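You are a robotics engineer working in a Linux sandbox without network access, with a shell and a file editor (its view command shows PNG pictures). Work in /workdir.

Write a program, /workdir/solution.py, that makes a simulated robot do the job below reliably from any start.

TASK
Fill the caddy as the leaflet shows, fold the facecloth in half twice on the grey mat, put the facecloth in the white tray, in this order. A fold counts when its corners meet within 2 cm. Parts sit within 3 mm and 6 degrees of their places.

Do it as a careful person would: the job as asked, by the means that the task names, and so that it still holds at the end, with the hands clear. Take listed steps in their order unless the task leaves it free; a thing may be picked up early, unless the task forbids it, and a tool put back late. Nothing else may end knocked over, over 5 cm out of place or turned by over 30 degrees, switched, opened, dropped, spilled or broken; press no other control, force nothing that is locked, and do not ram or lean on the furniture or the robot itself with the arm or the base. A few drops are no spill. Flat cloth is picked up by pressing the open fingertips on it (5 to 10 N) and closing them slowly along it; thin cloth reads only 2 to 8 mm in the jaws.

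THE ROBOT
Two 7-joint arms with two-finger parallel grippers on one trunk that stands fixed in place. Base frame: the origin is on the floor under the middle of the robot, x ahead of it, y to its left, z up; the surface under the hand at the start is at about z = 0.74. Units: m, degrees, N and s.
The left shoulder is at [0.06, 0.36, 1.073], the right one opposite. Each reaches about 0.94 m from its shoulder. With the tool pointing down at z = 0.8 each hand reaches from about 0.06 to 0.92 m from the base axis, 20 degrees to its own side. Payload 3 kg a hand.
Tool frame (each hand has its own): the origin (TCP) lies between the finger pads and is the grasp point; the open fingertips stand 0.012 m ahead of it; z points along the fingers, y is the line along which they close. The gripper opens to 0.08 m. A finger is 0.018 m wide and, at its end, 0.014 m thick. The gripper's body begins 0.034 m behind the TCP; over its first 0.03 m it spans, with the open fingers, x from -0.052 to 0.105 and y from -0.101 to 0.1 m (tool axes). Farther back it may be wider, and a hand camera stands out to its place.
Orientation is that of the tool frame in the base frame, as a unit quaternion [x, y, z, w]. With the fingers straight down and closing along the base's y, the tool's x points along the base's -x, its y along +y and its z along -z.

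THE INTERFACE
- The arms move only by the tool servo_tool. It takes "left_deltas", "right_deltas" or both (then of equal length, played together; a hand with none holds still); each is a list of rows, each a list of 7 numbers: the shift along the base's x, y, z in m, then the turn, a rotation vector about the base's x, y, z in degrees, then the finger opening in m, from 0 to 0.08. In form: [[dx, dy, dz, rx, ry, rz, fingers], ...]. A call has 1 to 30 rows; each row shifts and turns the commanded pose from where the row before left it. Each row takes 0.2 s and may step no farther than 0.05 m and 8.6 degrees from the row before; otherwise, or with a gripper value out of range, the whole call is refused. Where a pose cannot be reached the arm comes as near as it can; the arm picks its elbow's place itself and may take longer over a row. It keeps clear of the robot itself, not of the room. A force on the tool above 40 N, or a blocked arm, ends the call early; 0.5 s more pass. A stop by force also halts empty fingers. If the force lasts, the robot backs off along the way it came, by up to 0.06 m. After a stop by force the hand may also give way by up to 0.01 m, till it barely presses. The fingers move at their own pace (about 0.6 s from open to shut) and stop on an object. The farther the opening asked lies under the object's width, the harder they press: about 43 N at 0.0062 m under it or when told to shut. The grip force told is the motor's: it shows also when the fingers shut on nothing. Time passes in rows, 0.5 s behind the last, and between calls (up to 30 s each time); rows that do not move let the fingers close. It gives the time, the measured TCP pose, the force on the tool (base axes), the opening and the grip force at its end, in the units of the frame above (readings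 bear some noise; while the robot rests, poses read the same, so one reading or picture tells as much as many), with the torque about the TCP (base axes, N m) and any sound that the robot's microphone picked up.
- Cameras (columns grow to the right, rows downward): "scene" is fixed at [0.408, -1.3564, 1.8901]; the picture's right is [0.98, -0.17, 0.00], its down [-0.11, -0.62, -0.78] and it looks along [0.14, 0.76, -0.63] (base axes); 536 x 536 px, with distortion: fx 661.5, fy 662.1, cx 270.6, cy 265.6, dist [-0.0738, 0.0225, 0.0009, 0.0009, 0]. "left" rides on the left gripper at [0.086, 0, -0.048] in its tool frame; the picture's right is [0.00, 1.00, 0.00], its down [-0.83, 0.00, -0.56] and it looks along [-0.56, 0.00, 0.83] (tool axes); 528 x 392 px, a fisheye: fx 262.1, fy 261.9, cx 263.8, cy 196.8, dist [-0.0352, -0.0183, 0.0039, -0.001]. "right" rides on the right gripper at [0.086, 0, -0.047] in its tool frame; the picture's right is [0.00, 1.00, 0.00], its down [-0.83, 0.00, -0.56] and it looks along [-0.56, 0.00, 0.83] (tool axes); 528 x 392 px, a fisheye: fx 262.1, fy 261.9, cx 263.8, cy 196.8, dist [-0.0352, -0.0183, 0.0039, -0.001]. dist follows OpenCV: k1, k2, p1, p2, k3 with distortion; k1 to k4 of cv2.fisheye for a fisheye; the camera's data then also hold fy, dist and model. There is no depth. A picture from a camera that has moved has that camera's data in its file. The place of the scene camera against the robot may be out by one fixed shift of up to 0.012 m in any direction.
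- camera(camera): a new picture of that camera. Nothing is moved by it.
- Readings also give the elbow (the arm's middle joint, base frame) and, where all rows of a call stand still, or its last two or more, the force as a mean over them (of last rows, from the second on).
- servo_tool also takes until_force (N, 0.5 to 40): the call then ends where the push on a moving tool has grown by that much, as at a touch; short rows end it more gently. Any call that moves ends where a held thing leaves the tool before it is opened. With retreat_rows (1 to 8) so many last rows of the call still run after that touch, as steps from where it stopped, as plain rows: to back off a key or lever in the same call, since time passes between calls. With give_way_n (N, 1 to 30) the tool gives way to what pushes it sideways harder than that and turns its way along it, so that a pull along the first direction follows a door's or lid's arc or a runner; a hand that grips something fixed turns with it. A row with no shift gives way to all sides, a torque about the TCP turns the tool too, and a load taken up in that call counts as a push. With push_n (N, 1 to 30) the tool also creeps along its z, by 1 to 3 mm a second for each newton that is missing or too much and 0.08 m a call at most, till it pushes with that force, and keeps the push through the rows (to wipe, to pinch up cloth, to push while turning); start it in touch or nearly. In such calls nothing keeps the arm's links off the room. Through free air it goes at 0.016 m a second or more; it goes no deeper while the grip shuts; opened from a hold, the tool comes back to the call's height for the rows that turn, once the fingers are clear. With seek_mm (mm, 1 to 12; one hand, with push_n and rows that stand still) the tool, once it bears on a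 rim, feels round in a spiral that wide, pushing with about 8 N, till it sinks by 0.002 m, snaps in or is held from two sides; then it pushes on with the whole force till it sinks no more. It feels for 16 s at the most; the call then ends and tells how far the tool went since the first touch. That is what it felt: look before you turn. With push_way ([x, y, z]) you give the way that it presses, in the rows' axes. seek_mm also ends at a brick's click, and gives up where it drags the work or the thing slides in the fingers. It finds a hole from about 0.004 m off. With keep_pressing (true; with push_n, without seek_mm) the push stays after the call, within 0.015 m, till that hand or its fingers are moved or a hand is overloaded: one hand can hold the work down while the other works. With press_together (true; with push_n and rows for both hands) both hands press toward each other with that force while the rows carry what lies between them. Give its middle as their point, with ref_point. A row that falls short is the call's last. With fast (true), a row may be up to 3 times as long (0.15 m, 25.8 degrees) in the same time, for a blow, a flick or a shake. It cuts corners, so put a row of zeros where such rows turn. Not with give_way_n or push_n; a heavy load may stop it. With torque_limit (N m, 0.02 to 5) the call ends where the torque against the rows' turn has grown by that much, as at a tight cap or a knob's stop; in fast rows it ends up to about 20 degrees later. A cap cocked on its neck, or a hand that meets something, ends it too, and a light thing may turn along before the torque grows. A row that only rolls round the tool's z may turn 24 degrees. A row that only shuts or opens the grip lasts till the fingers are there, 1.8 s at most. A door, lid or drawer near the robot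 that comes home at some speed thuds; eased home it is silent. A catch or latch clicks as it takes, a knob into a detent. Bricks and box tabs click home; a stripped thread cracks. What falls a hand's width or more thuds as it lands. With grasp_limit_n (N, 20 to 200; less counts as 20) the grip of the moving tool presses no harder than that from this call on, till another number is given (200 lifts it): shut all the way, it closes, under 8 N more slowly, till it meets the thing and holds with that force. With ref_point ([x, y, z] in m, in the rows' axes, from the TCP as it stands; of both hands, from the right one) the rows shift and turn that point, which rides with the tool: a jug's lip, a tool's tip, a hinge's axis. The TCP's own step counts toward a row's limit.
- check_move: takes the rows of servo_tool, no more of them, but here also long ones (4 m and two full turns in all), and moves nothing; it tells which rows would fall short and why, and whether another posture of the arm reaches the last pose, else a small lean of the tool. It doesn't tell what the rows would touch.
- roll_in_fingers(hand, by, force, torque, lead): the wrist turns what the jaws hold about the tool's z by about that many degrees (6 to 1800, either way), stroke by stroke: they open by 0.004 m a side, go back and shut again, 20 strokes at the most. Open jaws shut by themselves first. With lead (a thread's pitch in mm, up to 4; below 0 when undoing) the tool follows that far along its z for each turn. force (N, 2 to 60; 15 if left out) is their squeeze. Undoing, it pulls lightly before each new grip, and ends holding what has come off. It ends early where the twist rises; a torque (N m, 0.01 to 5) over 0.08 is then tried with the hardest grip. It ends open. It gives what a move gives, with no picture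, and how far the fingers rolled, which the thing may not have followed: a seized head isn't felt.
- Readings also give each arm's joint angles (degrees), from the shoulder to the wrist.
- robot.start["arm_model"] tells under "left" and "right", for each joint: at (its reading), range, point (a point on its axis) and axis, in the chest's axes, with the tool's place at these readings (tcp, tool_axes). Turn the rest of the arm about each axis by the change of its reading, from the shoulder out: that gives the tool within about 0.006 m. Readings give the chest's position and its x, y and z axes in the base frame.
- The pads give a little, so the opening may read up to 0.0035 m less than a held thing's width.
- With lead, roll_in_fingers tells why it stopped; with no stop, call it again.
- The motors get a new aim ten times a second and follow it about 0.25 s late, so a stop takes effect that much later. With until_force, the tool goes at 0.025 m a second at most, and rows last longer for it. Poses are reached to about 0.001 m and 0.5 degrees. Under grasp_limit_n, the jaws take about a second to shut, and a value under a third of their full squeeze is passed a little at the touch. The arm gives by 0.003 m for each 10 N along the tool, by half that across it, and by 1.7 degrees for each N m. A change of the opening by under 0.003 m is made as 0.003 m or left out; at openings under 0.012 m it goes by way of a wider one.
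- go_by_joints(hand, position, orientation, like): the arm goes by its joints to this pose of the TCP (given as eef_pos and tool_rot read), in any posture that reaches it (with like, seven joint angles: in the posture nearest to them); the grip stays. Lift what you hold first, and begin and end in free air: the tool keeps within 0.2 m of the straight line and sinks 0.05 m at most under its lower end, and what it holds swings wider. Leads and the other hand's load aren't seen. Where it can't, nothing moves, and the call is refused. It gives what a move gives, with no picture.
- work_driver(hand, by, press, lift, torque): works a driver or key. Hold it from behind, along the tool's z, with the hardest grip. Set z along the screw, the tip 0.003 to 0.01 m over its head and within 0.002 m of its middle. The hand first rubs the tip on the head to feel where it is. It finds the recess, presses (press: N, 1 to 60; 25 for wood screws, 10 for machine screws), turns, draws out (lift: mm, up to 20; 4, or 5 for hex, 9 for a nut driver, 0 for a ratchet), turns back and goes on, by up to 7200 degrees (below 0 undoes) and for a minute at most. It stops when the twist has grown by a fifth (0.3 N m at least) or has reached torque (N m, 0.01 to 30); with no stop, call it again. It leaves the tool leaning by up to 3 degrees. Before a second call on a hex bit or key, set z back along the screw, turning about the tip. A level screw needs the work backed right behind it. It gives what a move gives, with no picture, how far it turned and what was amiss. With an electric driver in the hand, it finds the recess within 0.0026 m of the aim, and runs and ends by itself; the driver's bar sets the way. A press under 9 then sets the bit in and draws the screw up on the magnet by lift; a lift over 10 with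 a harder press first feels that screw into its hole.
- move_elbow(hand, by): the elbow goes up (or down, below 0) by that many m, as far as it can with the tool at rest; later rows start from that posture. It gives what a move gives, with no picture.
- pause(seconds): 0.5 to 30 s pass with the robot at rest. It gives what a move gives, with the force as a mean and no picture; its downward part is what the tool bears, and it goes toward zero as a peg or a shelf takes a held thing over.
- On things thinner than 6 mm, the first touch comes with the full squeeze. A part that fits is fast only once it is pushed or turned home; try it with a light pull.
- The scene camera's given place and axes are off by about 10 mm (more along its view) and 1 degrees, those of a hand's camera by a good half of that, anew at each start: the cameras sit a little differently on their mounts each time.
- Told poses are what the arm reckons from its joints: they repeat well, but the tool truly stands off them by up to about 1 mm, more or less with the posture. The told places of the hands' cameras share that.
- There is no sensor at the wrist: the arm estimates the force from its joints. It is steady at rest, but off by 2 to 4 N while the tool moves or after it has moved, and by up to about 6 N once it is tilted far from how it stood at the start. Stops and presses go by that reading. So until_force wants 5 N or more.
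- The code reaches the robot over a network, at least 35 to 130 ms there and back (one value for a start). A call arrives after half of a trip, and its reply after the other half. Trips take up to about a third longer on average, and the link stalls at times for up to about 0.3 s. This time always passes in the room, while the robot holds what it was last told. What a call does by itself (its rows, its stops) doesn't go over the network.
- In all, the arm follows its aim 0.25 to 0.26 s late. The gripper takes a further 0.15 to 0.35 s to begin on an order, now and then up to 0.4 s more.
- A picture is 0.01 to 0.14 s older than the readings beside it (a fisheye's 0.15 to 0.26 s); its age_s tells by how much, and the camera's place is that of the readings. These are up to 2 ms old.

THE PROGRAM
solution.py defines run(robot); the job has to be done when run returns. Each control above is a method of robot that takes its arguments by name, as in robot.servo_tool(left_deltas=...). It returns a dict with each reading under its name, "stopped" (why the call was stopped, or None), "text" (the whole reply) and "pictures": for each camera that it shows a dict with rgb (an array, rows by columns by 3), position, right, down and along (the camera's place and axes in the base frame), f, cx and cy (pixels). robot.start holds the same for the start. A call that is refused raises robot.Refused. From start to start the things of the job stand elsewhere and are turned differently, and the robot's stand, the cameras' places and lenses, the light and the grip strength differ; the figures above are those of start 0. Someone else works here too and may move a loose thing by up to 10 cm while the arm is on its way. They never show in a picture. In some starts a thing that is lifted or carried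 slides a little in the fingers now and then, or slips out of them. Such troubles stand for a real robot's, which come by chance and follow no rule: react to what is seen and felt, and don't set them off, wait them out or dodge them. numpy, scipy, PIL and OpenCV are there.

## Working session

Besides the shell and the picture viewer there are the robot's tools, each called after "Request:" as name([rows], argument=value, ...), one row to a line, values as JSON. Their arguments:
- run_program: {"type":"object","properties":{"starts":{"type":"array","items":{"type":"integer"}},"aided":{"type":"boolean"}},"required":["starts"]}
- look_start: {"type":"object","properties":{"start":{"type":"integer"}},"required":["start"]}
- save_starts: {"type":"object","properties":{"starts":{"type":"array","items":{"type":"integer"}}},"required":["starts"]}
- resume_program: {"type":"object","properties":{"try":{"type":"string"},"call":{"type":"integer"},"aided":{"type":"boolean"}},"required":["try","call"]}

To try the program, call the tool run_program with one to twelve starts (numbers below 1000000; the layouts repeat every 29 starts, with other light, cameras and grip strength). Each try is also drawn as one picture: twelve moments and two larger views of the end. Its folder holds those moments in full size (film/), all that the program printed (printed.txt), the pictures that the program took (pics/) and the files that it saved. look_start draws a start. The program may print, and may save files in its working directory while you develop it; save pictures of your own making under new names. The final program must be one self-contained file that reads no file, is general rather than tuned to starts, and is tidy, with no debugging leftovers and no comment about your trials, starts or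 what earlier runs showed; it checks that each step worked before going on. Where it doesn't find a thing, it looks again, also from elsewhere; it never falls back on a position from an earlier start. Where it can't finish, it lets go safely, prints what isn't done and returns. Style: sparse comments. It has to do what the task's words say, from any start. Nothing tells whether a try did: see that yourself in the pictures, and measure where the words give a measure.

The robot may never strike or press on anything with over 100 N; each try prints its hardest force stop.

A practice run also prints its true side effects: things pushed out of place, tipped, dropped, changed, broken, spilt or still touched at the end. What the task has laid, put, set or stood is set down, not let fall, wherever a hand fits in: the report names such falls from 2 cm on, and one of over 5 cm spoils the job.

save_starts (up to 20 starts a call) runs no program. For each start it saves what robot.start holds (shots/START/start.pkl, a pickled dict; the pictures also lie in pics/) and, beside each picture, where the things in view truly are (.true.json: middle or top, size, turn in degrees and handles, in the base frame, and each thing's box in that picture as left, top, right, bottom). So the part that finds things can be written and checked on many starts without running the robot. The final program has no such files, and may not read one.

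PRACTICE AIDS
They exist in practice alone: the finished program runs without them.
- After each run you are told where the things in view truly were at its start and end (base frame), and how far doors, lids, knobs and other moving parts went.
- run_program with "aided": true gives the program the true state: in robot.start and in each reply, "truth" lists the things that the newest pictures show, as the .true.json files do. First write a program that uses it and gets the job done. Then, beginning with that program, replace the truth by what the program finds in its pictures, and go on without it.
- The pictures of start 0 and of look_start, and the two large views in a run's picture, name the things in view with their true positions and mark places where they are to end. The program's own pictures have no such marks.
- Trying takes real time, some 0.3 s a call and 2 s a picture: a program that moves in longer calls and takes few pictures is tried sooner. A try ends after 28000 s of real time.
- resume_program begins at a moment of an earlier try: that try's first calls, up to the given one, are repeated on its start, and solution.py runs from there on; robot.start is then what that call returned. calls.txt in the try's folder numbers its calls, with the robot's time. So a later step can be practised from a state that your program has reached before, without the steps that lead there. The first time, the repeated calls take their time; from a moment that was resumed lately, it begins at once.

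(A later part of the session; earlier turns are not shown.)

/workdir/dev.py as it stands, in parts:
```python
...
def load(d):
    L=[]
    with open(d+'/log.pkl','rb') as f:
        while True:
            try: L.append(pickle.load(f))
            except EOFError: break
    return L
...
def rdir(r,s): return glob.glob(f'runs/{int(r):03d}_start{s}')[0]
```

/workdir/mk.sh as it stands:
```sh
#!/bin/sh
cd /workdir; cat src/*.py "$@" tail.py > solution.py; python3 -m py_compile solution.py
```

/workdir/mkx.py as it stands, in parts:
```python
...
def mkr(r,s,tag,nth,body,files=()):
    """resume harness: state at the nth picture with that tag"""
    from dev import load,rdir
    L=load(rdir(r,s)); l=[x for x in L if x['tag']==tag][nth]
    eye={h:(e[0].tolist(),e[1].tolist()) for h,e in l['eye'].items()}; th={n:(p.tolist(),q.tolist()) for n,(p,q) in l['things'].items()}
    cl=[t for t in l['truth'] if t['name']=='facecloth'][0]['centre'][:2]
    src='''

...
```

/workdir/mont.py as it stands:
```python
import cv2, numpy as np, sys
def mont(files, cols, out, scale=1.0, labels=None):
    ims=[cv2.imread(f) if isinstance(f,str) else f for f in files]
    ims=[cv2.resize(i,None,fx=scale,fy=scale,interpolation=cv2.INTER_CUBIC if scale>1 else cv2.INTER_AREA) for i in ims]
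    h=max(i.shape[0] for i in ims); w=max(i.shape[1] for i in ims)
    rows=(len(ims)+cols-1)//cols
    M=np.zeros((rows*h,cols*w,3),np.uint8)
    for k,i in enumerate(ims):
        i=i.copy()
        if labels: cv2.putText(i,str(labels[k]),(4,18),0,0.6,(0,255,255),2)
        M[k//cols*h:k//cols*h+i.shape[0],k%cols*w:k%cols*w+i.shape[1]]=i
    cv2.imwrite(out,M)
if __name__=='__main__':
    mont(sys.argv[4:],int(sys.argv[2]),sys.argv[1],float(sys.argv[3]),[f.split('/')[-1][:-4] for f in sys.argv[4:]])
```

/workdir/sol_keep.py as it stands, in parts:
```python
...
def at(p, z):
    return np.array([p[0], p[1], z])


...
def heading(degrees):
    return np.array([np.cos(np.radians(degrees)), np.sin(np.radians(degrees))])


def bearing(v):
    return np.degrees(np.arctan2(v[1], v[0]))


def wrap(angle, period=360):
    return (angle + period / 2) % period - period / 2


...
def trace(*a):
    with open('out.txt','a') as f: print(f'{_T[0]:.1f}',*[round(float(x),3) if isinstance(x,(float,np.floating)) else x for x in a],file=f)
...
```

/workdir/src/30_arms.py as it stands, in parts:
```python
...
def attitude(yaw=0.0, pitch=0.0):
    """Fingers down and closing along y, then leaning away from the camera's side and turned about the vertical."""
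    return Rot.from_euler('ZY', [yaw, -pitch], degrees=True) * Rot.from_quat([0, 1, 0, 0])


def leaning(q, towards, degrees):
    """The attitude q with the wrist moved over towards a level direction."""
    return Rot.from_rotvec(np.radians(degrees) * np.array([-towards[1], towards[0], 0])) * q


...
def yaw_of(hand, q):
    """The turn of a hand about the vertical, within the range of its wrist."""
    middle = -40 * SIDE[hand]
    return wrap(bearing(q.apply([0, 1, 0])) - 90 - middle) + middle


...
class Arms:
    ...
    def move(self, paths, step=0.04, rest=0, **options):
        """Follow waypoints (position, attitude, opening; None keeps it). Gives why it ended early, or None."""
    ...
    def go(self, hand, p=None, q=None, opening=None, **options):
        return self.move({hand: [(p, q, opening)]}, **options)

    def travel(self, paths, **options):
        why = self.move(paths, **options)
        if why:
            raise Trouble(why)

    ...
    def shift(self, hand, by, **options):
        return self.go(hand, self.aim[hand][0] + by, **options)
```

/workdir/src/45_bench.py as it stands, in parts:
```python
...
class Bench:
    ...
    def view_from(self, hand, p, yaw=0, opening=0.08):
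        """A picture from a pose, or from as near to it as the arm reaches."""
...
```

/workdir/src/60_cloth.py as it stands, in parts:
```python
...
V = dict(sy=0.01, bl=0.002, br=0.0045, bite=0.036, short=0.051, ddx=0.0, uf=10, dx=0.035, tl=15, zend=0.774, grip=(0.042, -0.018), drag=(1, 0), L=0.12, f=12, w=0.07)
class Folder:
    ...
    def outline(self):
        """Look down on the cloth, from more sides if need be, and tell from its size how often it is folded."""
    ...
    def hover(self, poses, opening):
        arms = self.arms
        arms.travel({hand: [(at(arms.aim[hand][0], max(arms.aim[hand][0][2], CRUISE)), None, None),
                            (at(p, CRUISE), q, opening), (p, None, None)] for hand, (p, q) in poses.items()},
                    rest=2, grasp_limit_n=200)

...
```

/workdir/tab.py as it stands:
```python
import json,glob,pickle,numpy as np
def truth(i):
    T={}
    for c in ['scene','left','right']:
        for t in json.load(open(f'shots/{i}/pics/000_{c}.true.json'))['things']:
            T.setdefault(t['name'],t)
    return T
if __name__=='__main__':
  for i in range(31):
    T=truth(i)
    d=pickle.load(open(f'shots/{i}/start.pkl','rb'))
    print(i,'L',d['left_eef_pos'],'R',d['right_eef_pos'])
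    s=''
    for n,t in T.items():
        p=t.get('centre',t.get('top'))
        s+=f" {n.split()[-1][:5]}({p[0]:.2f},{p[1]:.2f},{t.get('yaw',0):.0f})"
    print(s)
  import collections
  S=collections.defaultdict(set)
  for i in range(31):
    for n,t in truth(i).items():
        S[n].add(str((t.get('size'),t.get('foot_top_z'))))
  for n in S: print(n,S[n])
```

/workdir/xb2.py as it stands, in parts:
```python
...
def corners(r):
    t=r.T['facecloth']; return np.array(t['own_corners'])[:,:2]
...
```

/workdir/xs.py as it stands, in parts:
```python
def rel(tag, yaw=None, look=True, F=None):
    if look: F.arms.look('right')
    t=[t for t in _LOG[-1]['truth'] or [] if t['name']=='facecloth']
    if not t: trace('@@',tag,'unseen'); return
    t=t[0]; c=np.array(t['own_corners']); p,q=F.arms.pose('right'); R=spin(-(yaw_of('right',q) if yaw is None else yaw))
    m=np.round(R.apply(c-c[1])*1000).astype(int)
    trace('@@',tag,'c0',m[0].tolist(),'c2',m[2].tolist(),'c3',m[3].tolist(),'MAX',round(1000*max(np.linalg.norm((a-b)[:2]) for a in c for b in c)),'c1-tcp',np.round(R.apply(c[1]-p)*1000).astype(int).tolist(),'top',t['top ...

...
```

```bash
cd /workdir; d=$(ls -d runs/* | tail -1); echo $d; grep '@@\|down\|TRIAL\|Error\|Trouble\|short' $d/out.txt | cut -d' ' -f2- | tr -d '[]' | cut -c1-150
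```

```text
runs/068_start103
@@ start c0 -3, 8, 22 c2 11, -4, 5 c3 2, -10, 13 MAX 19 c1-tcp 73, -67, -186 top 0.781 0.28 op 0.08 Fz -1.4 pic 0
TRIAL {}
down -2.2, -3.8, 8.2
@@ clamped c0 -2, 10, 22 c2 11, -3, 5 c3 2, -10, 13 MAX 20 c1-tcp 54, -107, -22 top 0.78 0.25 op 0.014 Fz 3.0 pic 1
@@ hang c0 11, -63, 42 c2 14, -17, 4 c3 10, -60, 10 MAX 64 c1-tcp 51, 30, -132 top 0.942 0.12 op 0.013 Fz -1.1 pic 2
@@ laid c0 -3, -6, 25 c2 13, -7, 5 c3 0, -26, 10 MAX 26 c1-tcp 61, -91, -25 top 0.782 0.24 op 0.013 Fz 6.1 pic 3
@@ end c0 -3, -7, 21 c2 12, -8, 5 c3 -2, -26, 10 MAX 26 c1-tcp 73, -51, -187 top 0.778 0.28 op 0.08 Fz -1.9 pic 4
TRIAL {}
down -1.8, -2.4, 7.1
@@ clamped c0 -2, -2, 23 c2 11, -8, 5 c3 -2, -24, 10 MAX 24 c1-tcp 58, -95, -22 top 0.78 0.24 op 0.013 Fz 3.8 pic 6
@@ hang c0 6, -39, 45 c2 21, -19, 21 c3 2, -36, 11 MAX 39 c1-tcp 58, 3, -134 top 0.943 0.11 op 0.012 Fz -2.4 pic 7
@@ laid c0 -2, 7, 23 c2 17, 4, 0 c3 -1, -16, 9 MAX 27 c1-tcp 59, -103, -21 top 0.785 0.24 op 0.012 Fz 3.5 pic 8
@@ end c0 -1, 6, 21 c2 17, 3, -1 c3 -2, -15, 9 MAX 26 c1-tcp 70, -70, -186 top 0.784 0.28 op 0.08 Fz -1.3 pic 9
TRIAL {}
down -3.9, -2.3, 7.8
@@ clamped c0 -1, 10, 23 c2 18, 3, 0 c3 -2, -14, 9 MAX 26 c1-tcp 57, -99, -23 top 0.785 0.24 op 0.014 Fz 5.2 pic 11
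@@ hang c0 4, -29, 42 c2 22, -11, 22 c3 0, -25, 9 MAX 29 c1-tcp 61, -6, -128 top 0.948 0.12 op 0.013 Fz -2.6 pic 12
@@ laid c0 -1, 10, 24 c2 21, 6, 2 c3 -3, -16, 9 MAX 32 c1-tcp 61, -97, -26 top 0.79 0.24 op 0.013 Fz 4.9 pic 13
@@ end c0 1, 10, 22 c2 21, 4, 2 c3 -3, -15, 9 MAX 31 c1-tcp 71, -70, -184 top 0.79 0.28 op 0.08 Fz -1.7 pic 14
```

```bash
cd /workdir; cat > last.sh <<'E'
#!/bin/sh
for d in $(ls -d runs/${1:-$(ls runs | tail -1 | cut -c1-3)}_*); do echo $d; grep "@@ \(${2:-start\|end\|laid\|hang\|clamped}\)\|Error\|Trouble\|TROUBLE\| short " $d/out.txt | cut -d' ' -f3- | tr -d '[],' | sed 's/ Fz.*//' | cut -c1-130; done
E
chmod +x last.sh; python3 -c "
from mkx import *
mkr(67,103,'outline',2,'''
FLAT=[(-0.15,0.14,0),(-0.11,0.115,0),(-0.06,0.09,0),(0,0.06,7),(0.042,0.024,14)]
RIM=[(-0.14,0.145,0),(-0.08,0.135,0),(-0.03,0.11,0),(0.01,0.075,5),(0.03,0.05,10),(0.042,0.024,14)]
TRIALS=[dict(way=FLAT),{},dict(way=RIM)]
body=trials
''',['xs.py'])"
```

```text
resume at 56
```

Request:
resume_program(try="067_start103", call=56, aided=true)

```text
start 103: the program ran to its end; ended at 225 s after 54 calls; force stops 0; side effects: none; picture: runs/069_start103/film.png
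truly, at the start (base frame, m): manicure caddy middle [0.752, 0.221, 0.752], turned 92.0 degrees; hand mist bottle middle [0.841, 0.385, 0.783], turned 78.0 degrees; cotton pad jar middle [0.812, 0.491, 0.765], turned -120.0 degrees; buffer block middle [0.749, 0.4, 0.782], turned 4.0 degrees; hand balm tub middle [0.564, 0.354, 0.766], turned 49.0 degrees; finger bowl middle [0.578, 0.503, 0.757], turned -29.0 degrees; cuticle oil dropper middle [0.62, 0.294, 0.775], turned -128.0 degrees; scrubbing brush middle [0.598, 0.151, 0.752], turned 126.0 degrees; wooden jar lid middle [0.593, -0.416, 0.753], turned -78.0 degrees; facecloth middle [0.707, -0.082, 0.743], its own corners [[0.543, 0.056, 0.743], [0.579, -0.243, 0.743], [0.861, -0.215, 0.743], [0.826, 0.083, 0.744]], 100% lying open; grey mat top [0.695, -0.06, 0.74], turned -90.0 degrees; tray top [0.788, -0.383, 0.744], turned -72.0 degrees; white tray middle [0.788, -0.383, 0.755], turned -72.0 degrees
truly, at the end (base frame, m): manicure caddy middle [0.752, 0.221, 0.752], turned 92.0 degrees; hand mist bottle middle [0.841, 0.385, 0.783], turned 78.0 degrees; cotton pad jar middle [0.812, 0.491, 0.765], turned -120.0 degrees; buffer block middle [0.749, 0.4, 0.782], turned 4.0 degrees; hand balm tub middle [0.564, 0.354, 0.766], turned 49.0 degrees; finger bowl middle [0.578, 0.503, 0.757], turned -29.0 degrees; cuticle oil dropper middle [0.62, 0.294, 0.775], turned -128.0 degrees; scrubbing brush middle [0.598, 0.151, 0.752], turned 126.0 degrees; wooden jar lid middle [0.593, -0.416, 0.753], turned -78.0 degrees; facecloth middle [0.779, -0.378, 0.757], its own corners [[0.855, -0.408, 0.768], [0.87, -0.417, 0.747], [0.875, -0.424, 0.753], [0.855, -0.435, 0.758]], 29% lying open; grey mat top [0.695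, -0.06, 0.74], turned -90.0 degrees; tray top [0.788, -0.383, 0.744], turned -72.0 degrees; white tray middle [0.788, -0.383, 0.755], turned -72.0 degrees
```

```bash
cd /workdir; ./last.sh
```

```text
runs/069_start103
start c0 -3 8 22 c2 11 -4 5 c3 2 -10 13 MAX 19 c1-tcp 73 -66 -187 top 0.781 0.28 op 0.08
clamped c0 -2 10 22 c2 11 -3 5 c3 2 -9 13 MAX 19 c1-tcp 55 -107 -22 top 0.782 0.24 op 0.014
hang c0 -9 -29 33 c2 2 -8 -1 c3 -8 -26 1 MAX 30 c1-tcp 68 -2 -126 top 0.944 0.11 op 0.013
laid c0 -13 -1 23 c2 1 -18 4 c3 -14 -25 10 MAX 29 c1-tcp 68 -96 -24 top 0.784 0.25 op 0.013
end c0 -13 -1 22 c2 1 -18 4 c3 -14 -25 9 MAX 29 c1-tcp 78 -61 -187 top 0.778 0.28 op 0.08
clamped c0 -12 2 23 c2 2 -17 4 c3 -14 -23 10 MAX 27 c1-tcp 66 -93 -23 top 0.782 0.24 op 0.013
hang c0 -15 -41 30 c2 1 -6 -5 c3 -18 -33 -5 MAX 44 c1-tcp 75 4 -119 top 0.942 0.12 op 0.012
laid c0 -13 0 22 c2 2 -19 4 c3 -21 -29 6 MAX 36 c1-tcp 74 -90 -24 top 0.783 0.25 op 0.012
end c0 -12 0 21 c2 2 -19 3 c3 -22 -28 6 MAX 36 c1-tcp 84 -57 -187 top 0.777 0.29 op 0.08
clamped c0 -13 4 22 c2 1 -19 4 c3 -22 -25 6 MAX 33 c1-tcp 68 -84 -24 top 0.787 0.24 op 0.012
hang c0 12 -57 39 c2 10 -14 -2 c3 -1 -39 5 MAX 58 c1-tcp 44 36 -129 top 0.946 0.12 op 0.011
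laid c0 -13 15 23 c2 3 -8 6 c3 -20 -12 11 MAX 28 c1-tcp 68 -96 -25 top 0.793 0.24 op 0.011
end c0 -11 13 21 c2 3 -8 6 c3 -20 -12 11 MAX 27 c1-tcp 78 -56 -183 top 0.781 0.29 op 0.08
```

```bash
cd /workdir; cat > t35.py <<'E'
from dev import *
ims=[];lab=[]
for a in sys.argv[2:]:
    r,s,tag=a.split(':'); L=load(rdir(r,int(s)))
    l=L[int(tag)] if tag.lstrip('-').isdigit() else [x for x in L if x['tag']==tag][0]
    ims.append(np.ascontiguousarray(l['pic']['rgb'][::-1,::-1,::-1][40:,90:440])); lab.append(a[:9])
mont(ims,min(4,len(ims)),'v/m.png',float(sys.argv[1]),lab)
E
python3 t35.py 0.75 67:90:into_tray 67:92:into_tray 67:100:into_tray 67:103:into_tray 67:112:into_tray 67:106:into_tray 68:103:2 69:103:2
```

```text
(no output)
```

View /workdir/v/m.png

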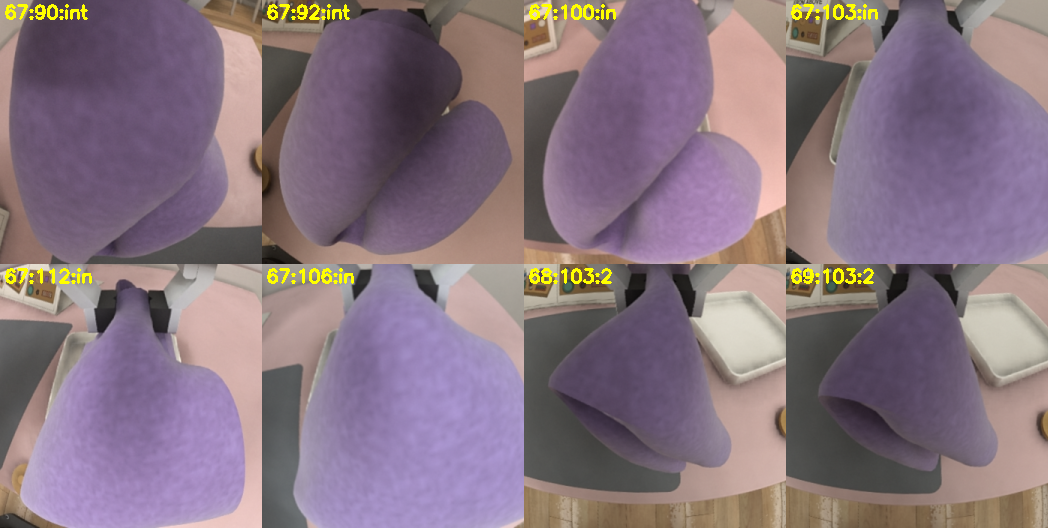

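```bash
cd /workdir; cat >> xs.py <<'E'


def corner(F, patch, centre, yaw, floor):
    arms, bite = F.arms, V['cb']
    out = heading(patch.yaw - 45); tip = patch.corners[2]
    openings = np.r_[np.arange(bite + 0.008, 0.02, -0.004), 0]
    sl = np.sin(np.radians(V['sl']))
    q = leaning(attitude(patch.yaw + 45), out, V['sl'])
    def scooping(opening, rise=0.0):
        half = max(opening, 0.016) / 2
        return at(tip + out * (half + 0.012 * sl - bite), V['cz'] + 0.012 + sl * half + rise)
    F.hover({'right': (scooping(openings[0], 0.08), q)}, openings[0])
    arms.travel({'right': [(scooping(openings[0], 0.04), None, None)]})
    arms.go('right', scooping(openings[0]), step=0.006, rest=2)
    trace('@@ start down', arms.state['right_contact_force'])
    arms.move({'right': [(scooping(now), None, then) for now, then in zip(openings, np.r_[openings[1:], 0])]}, rest=3)
    arms.go('right', opening=0, rest=2)
    if V['peek']: rel('clamped', patch.yaw, F=F)
    start = scooping(0)[:2]; d = heading(yaw - 45); top = floor + V['cway'][0][1]
    way = [(at(centre + d * y, floor + z), leaning(attitude(yaw + 45), d, lean), None) for y, z, lean in V['cway']]
    arms.travel({'right': [(at(start - out * (top - 0.77) * 0.5, top), attitude(patch.yaw + 45), None)]}, step=0.012, rest=1)
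    arms.travel({'right': way[:1]}, step=0.012, rest=1)
    rel('hang', yaw, F=F)
    arms.travel({'right': way[1:]}, step=0.01, rest=2)
    if V['peek']: rel('laid', yaw, F=F)
    arms.go('right', opening=V['so'], rest=4)
    arms.shift('right', at(V['sout'] * d, 0.05), step=0.01)
    F.centre = centre

V.update(cb=0.06, cz=0.741, fn='spine')

def trials(F):
    b = F.bench; patch = F.outline(); rel('start', patch.yaw, False, F)
    for k, v in enumerate(TRIALS):
        V.update(v); trace('TRIAL', v)
        last = k == len(TRIALS) - 1
        yaw = wrap(b.tray.yaw, 90) + V.get('ty', 0) if last else V.get('my', 0)
        globals()[V['fn']](F, patch, b.tray.p[:2] if last else patch.middle + V.get('by', (0, 0)), yaw, 0.744 if last else 0.74)
        F.bench.view_from('right', at(F.centre - heading(yaw) * 0.01, 0.93), yaw); rel('end', yaw, False, F)
        if not last: patch = F.outline()
E
python3 -c "
from mkx import *
mkr(67,103,'outline',2,'''
LOW=[(0.03,0.08,0),(0.045,0.06,8),(0.06,0.024,14)]
HANG=[(-0.14,0.21,0),(-0.09,0.17,0),(-0.03,0.12,0),(0.03,0.065,8),(0.06,0.024,14)]
RIM=[(-0.17,0.11,0),(-0.05,0.11,0),(0.02,0.08,5),(0.045,0.055,10),(0.06,0.024,14)]
TRIALS=[dict(fn='corner',cway=LOW,by=(0.03,-0.03)),dict(cway=HANG,by=(-0.03,0.03)),dict(cway=RIM,ty=0)]
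body=trials
'''.replace('dict(fn=corner','dict(fn=\"corner\"'),['xs.py'])"; grep -n TRIALS= xc.py
```

```text
resume at 56
18:TRIALS=[dict(fn='corner',cway=LOW,by=(0.03,-0.03)),dict(cway=HANG,by=(-0.03,0.03)),dict(cway=RIM,ty=0)]
```

Request:
resume_program(try="067_start103", call=56, aided=true)

```text
start 103: the program ran to its end; ended at 201 s after 43 calls; force stops 0; side effects: none; picture: runs/070_start103/film.png
truly, at the start (base frame, m): manicure caddy middle [0.752, 0.221, 0.752], turned 92.0 degrees; hand mist bottle middle [0.841, 0.385, 0.783], turned 78.0 degrees; cotton pad jar middle [0.812, 0.491, 0.765], turned -120.0 degrees; buffer block middle [0.749, 0.4, 0.782], turned 4.0 degrees; hand balm tub middle [0.564, 0.354, 0.766], turned 49.0 degrees; finger bowl middle [0.578, 0.503, 0.757], turned -29.0 degrees; cuticle oil dropper middle [0.62, 0.294, 0.775], turned -128.0 degrees; scrubbing brush middle [0.598, 0.151, 0.752], turned 126.0 degrees; wooden jar lid middle [0.593, -0.416, 0.753], turned -78.0 degrees; facecloth middle [0.707, -0.082, 0.743], its own corners [[0.543, 0.056, 0.743], [0.579, -0.243, 0.743], [0.861, -0.215, 0.743], [0.826, 0.083, 0.744]], 100% lying open; grey mat top [0.695, -0.06, 0.74], turned -90.0 degrees; tray top [0.788, -0.383, 0.744], turned -72.0 degrees; white tray middle [0.788, -0.383, 0.755], turned -72.0 degrees
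truly, at the end (base frame, m): manicure caddy middle [0.752, 0.221, 0.752], turned 92.0 degrees; hand mist bottle middle [0.841, 0.385, 0.783], turned 78.0 degrees; cotton pad jar middle [0.812, 0.491, 0.765], turned -120.0 degrees; buffer block middle [0.749, 0.4, 0.782], turned 4.0 degrees; hand balm tub middle [0.564, 0.354, 0.766], turned 49.0 degrees; finger bowl middle [0.578, 0.503, 0.757], turned -29.0 degrees; cuticle oil dropper middle [0.62, 0.294, 0.775], turned -128.0 degrees; scrubbing brush middle [0.598, 0.151, 0.752], turned 126.0 degrees; wooden jar lid middle [0.593, -0.416, 0.753], turned -78.0 degrees; facecloth middle [0.603, -0.147, 0.752], its own corners [[0.682, -0.205, 0.758], [0.686, -0.102, 0.752], [0.681, -0.217, 0.745], [0.681, -0.221, 0.752]], 31% lying open; grey mat top [0.695, -0.06, 0.74], turned -90.0 degrees; tray top [0.788, -0.383, 0.744], turned -72.0 degrees; white tray middle [0.788, -0.383, 0.755], turned -72.0 degrees; manicure leaflet middle [0.993, 0.052, 0.873], turned -96.0 degrees
se Trouble('the facecloth was not found')
<run_path>.Trouble: the facecloth was not found
```

```bash
cd /workdir; ./last.sh
```

```text
runs/070_start103
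start c0 -3 8 22 c2 11 -4 5 c3 2 -10 13 MAX 19 c1-tcp 73 -66 -187 top 0.781 0.28 op 0.08
start down -4.2 -1.1 7.1
clamped c0 3 1 24 c2 4 3 4 c3 -2 -6 12 MAX 11 c1-tcp 2 2 -12 top 0.778 0.25 op 0.008
hang c0 -1 6 24 c2 3 5 4 c3 -3 -3 13 MAX 10 c1-tcp 3 0 -12 top 0.831 0.23 op 0.008
laid c0 4 1 24 c2 5 3 4 c3 -1 -5 13 MAX 10 c1-tcp 1 3 -12 top 0.777 0.26 op 0.008
end c0 8 3 25 c2 15 -5 5 c3 10 -12 13 MAX 16 c1-tcp 68 -50 -187 top 0.777 0.29 op 0.08
start down -4.1 -1.7 8.7
clamped c0 7 4 34 c2 4 4 9 c3 -2 -4 16 MAX 11 c1-tcp 0 -1 -15 top 0.78 0.26 op 0.008
hang c0 -104 41 220 c2 -104 37 196 c3 -110 30 203 MAX 114 c1-tcp 108 -35 -201 top 0.969 0.18 op 0.008
laid c0 -31 -90 33 c2 -35 -90 8 c3 -40 -99 15 MAX 107 c1-tcp 39 94 -14 top 0.784 0.29 op 0.008
end c0 -4 -103 6 c2 -5 -115 -7 c3 -5 -119 0 MAX 119 c1-tcp 89 53 -178 top 0.776 0.31 op 0.08
  raise Trouble('the facecloth was not found')
facecloth was not found
```

```bash
cd /workdir; cat >> xs.py <<'E'


def tow(F, patch, centre, yaw, floor):
    arms, left, bite = F.arms, patch.left, V['sb']
    edge = patch.ends['left'] + V['sx'] * patch.ahead
    openings = np.r_[np.arange(bite + 0.01, 0.02, -0.004), 0]
    sl = np.sin(np.radians(V['sl'])); h = patch.yaw + 90; hy = V['hy']
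    pose = lambda h, lean: leaning(attitude(h + hy), heading(h), lean)
    def scooping(opening, rise=0.0):
        half = max(opening, 0.016) / 2
        return at(edge + left * (half + 0.012 * sl - bite), V['sz'] + 0.012 - sl * half + rise)
    F.hover({'right': (scooping(openings[0], 0.08), pose(h, V['sl']))}, openings[0])
    arms.travel({'right': [(scooping(openings[0], 0.04), None, None)]})
    arms.go('right', scooping(openings[0]), step=0.006, rest=2)
    arms.move({'right': [(scooping(now), None, then) for now, then in zip(openings, np.r_[openings[1:], 0])]}, rest=3)
    arms.go('right', opening=0, rest=2)
    if V['peek']: rel('clamped', patch.yaw, F=F)
    r = 0.042; c = scooping(0)[:2] - r * left; z = V['tz']; final = yaw + 90; d = heading(final)
    way = [(at(c + r * left, z), pose(h, V['tl']), None)]
    marks = []
    for k in range(200):
        along = (c - centre) @ d
        carrot = centre + d * min(along + 0.05, 0.05)
        want = wrap(bearing(carrot - c) - h)
        if abs(want) > 90 and h > 0: want = -90
        elif along > -0.004: break
        h += np.clip(want, -6, 6); c = c + 0.004 * heading(h) * (1 + (abs(want) < 6))
        way.append((at(c + r * heading(h), z), pose(h, V['tl']), None))
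    n = len(way)
    for k in range(1, 5):
        p, q, _ = way[-k]; way[-k] = (at(p, floor + 0.024 + (z - floor - 0.024) * (k - 1) / 4), q, None)
    way[-1] = (at(centre + d * V['te'], floor + 0.024), pose(final, V['sl']), None)
    cuts = [0, *([n // 3, n - 14] if n > 30 and V['peek'] else []), n]
    for a, b in zip(cuts, cuts[1:]):
        arms.travel({'right': way[a:b]}, step=0.012, rest=1)
        if V['peek']: rel('hang' if b < n else 'laid', yaw_of('right', way[b - 1][1]) - hy - 90, F=F)
    arms.go('right', opening=V['so'], rest=4)
    arms.shift('right', at(V['sout'] * d, 0.05), step=0.01)
    F.centre = centre

V.update(hy=90, tz=0.815, tl=14, te=0.045)
E
sed -i 's/F.bench.view_from(.right., at(F.centre - heading(yaw) \* 0.01, 0.93), yaw); rel/F.bench.view_from("right", at(F.centre - (0.01, 0), 0.93), 0); rel/' xs.py
python3 -c "
from mkx import *
mkr(67,103,'outline',2,'''
TRIALS=[dict(fn='tow',by=(0,0.04)),dict(ty=-180)]
body=trials
''',['xs.py'])"
```

```text
resume at 56
```

Request:
resume_program(try="067_start103", call=56, aided=true)

```text
start 103: the program ran to its end; ended at 193 s after 32 calls; force stops 0; side effects: none; picture: runs/071_start103/film.png
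truly, at the start (base frame, m): manicure caddy middle [0.752, 0.221, 0.752], turned 92.0 degrees; hand mist bottle middle [0.841, 0.385, 0.783], turned 78.0 degrees; cotton pad jar middle [0.812, 0.491, 0.765], turned -120.0 degrees; buffer block middle [0.749, 0.4, 0.782], turned 4.0 degrees; hand balm tub middle [0.564, 0.354, 0.766], turned 49.0 degrees; finger bowl middle [0.578, 0.503, 0.757], turned -29.0 degrees; cuticle oil dropper middle [0.62, 0.294, 0.775], turned -128.0 degrees; scrubbing brush middle [0.598, 0.151, 0.752], turned 126.0 degrees; wooden jar lid middle [0.593, -0.416, 0.753], turned -78.0 degrees; facecloth middle [0.707, -0.082, 0.743], its own corners [[0.543, 0.056, 0.743], [0.579, -0.243, 0.743], [0.861, -0.215, 0.743], [0.826, 0.083, 0.744]], 100% lying open; grey mat top [0.695, -0.06, 0.74], turned -90.0 degrees; tray top [0.788, -0.383, 0.744], turned -72.0 degrees; white tray middle [0.788, -0.383, 0.755], turned -72.0 degrees
truly, at the end (base frame, m): manicure caddy middle [0.752, 0.221, 0.752], turned 92.0 degrees; hand mist bottle middle [0.841, 0.385, 0.783], turned 78.0 degrees; cotton pad jar middle [0.812, 0.491, 0.765], turned -120.0 degrees; buffer block middle [0.749, 0.4, 0.782], turned 4.0 degrees; hand balm tub middle [0.564, 0.354, 0.766], turned 49.0 degrees; finger bowl middle [0.578, 0.503, 0.757], turned -29.0 degrees; cuticle oil dropper middle [0.62, 0.294, 0.775], turned -128.0 degrees; scrubbing brush middle [0.598, 0.151, 0.752], turned 126.0 degrees; wooden jar lid middle [0.593, -0.416, 0.753], turned -78.0 degrees; facecloth middle [0.786, -0.379, 0.757], its own corners [[0.712, -0.35, 0.768], [0.704, -0.325, 0.748], [0.693, -0.329, 0.753], [0.702, -0.325, 0.761]], 28% lying open; grey mat top [0.695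, -0.06, 0.74], turned -90.0 degrees; tray top [0.788, -0.383, 0.744], turned -72.0 degrees; white tray middle [0.788, -0.383, 0.755], turned -72.0 degrees
```

```bash
cd /workdir; ./last.sh
```

```text
runs/071_start103
start c0 -3 8 22 c2 11 -4 5 c3 2 -10 13 MAX 19 c1-tcp 73 -66 -187 top 0.781 0.28 op 0.08
clamped c0 -2 10 22 c2 11 -3 5 c3 2 -10 13 MAX 20 c1-tcp 55 -106 -23 top 0.78 0.24 op 0.014
laid c0 -3 10 25 c2 11 -3 5 c3 4 -10 12 MAX 21 c1-tcp 59 -108 -21 top 0.781 0.25 op 0.014
end c0 -2 10 23 c2 11 -4 5 c3 3 -10 12 MAX 21 c1-tcp 68 -75 -186 top 0.778 0.27 op 0.08
clamped c0 -1 12 24 c2 10 -4 5 c3 2 -10 12 MAX 22 c1-tcp 57 -105 -22 top 0.783 0.24 op 0.014
hang c0 -5 10 19 c2 11 0 5 c3 5 -9 12 MAX 21 c1-tcp 83 -61 -70 top 0.829 0.2 op 0.012
hang c0 -2 16 22 c2 10 -2 5 c3 2 -7 11 MAX 24 c1-tcp 66 -97 -72 top 0.831 0.23 op 0.012
laid c0 -2 27 20 c2 12 1 5 c3 3 0 13 MAX 29 c1-tcp 66 -115 -24 top 0.787 0.25 op 0.012
end c0 0 26 20 c2 12 0 5 c3 2 -1 13 MAX 28 c1-tcp 52 -79 -182 top 0.785 0.28 op 0.08
```

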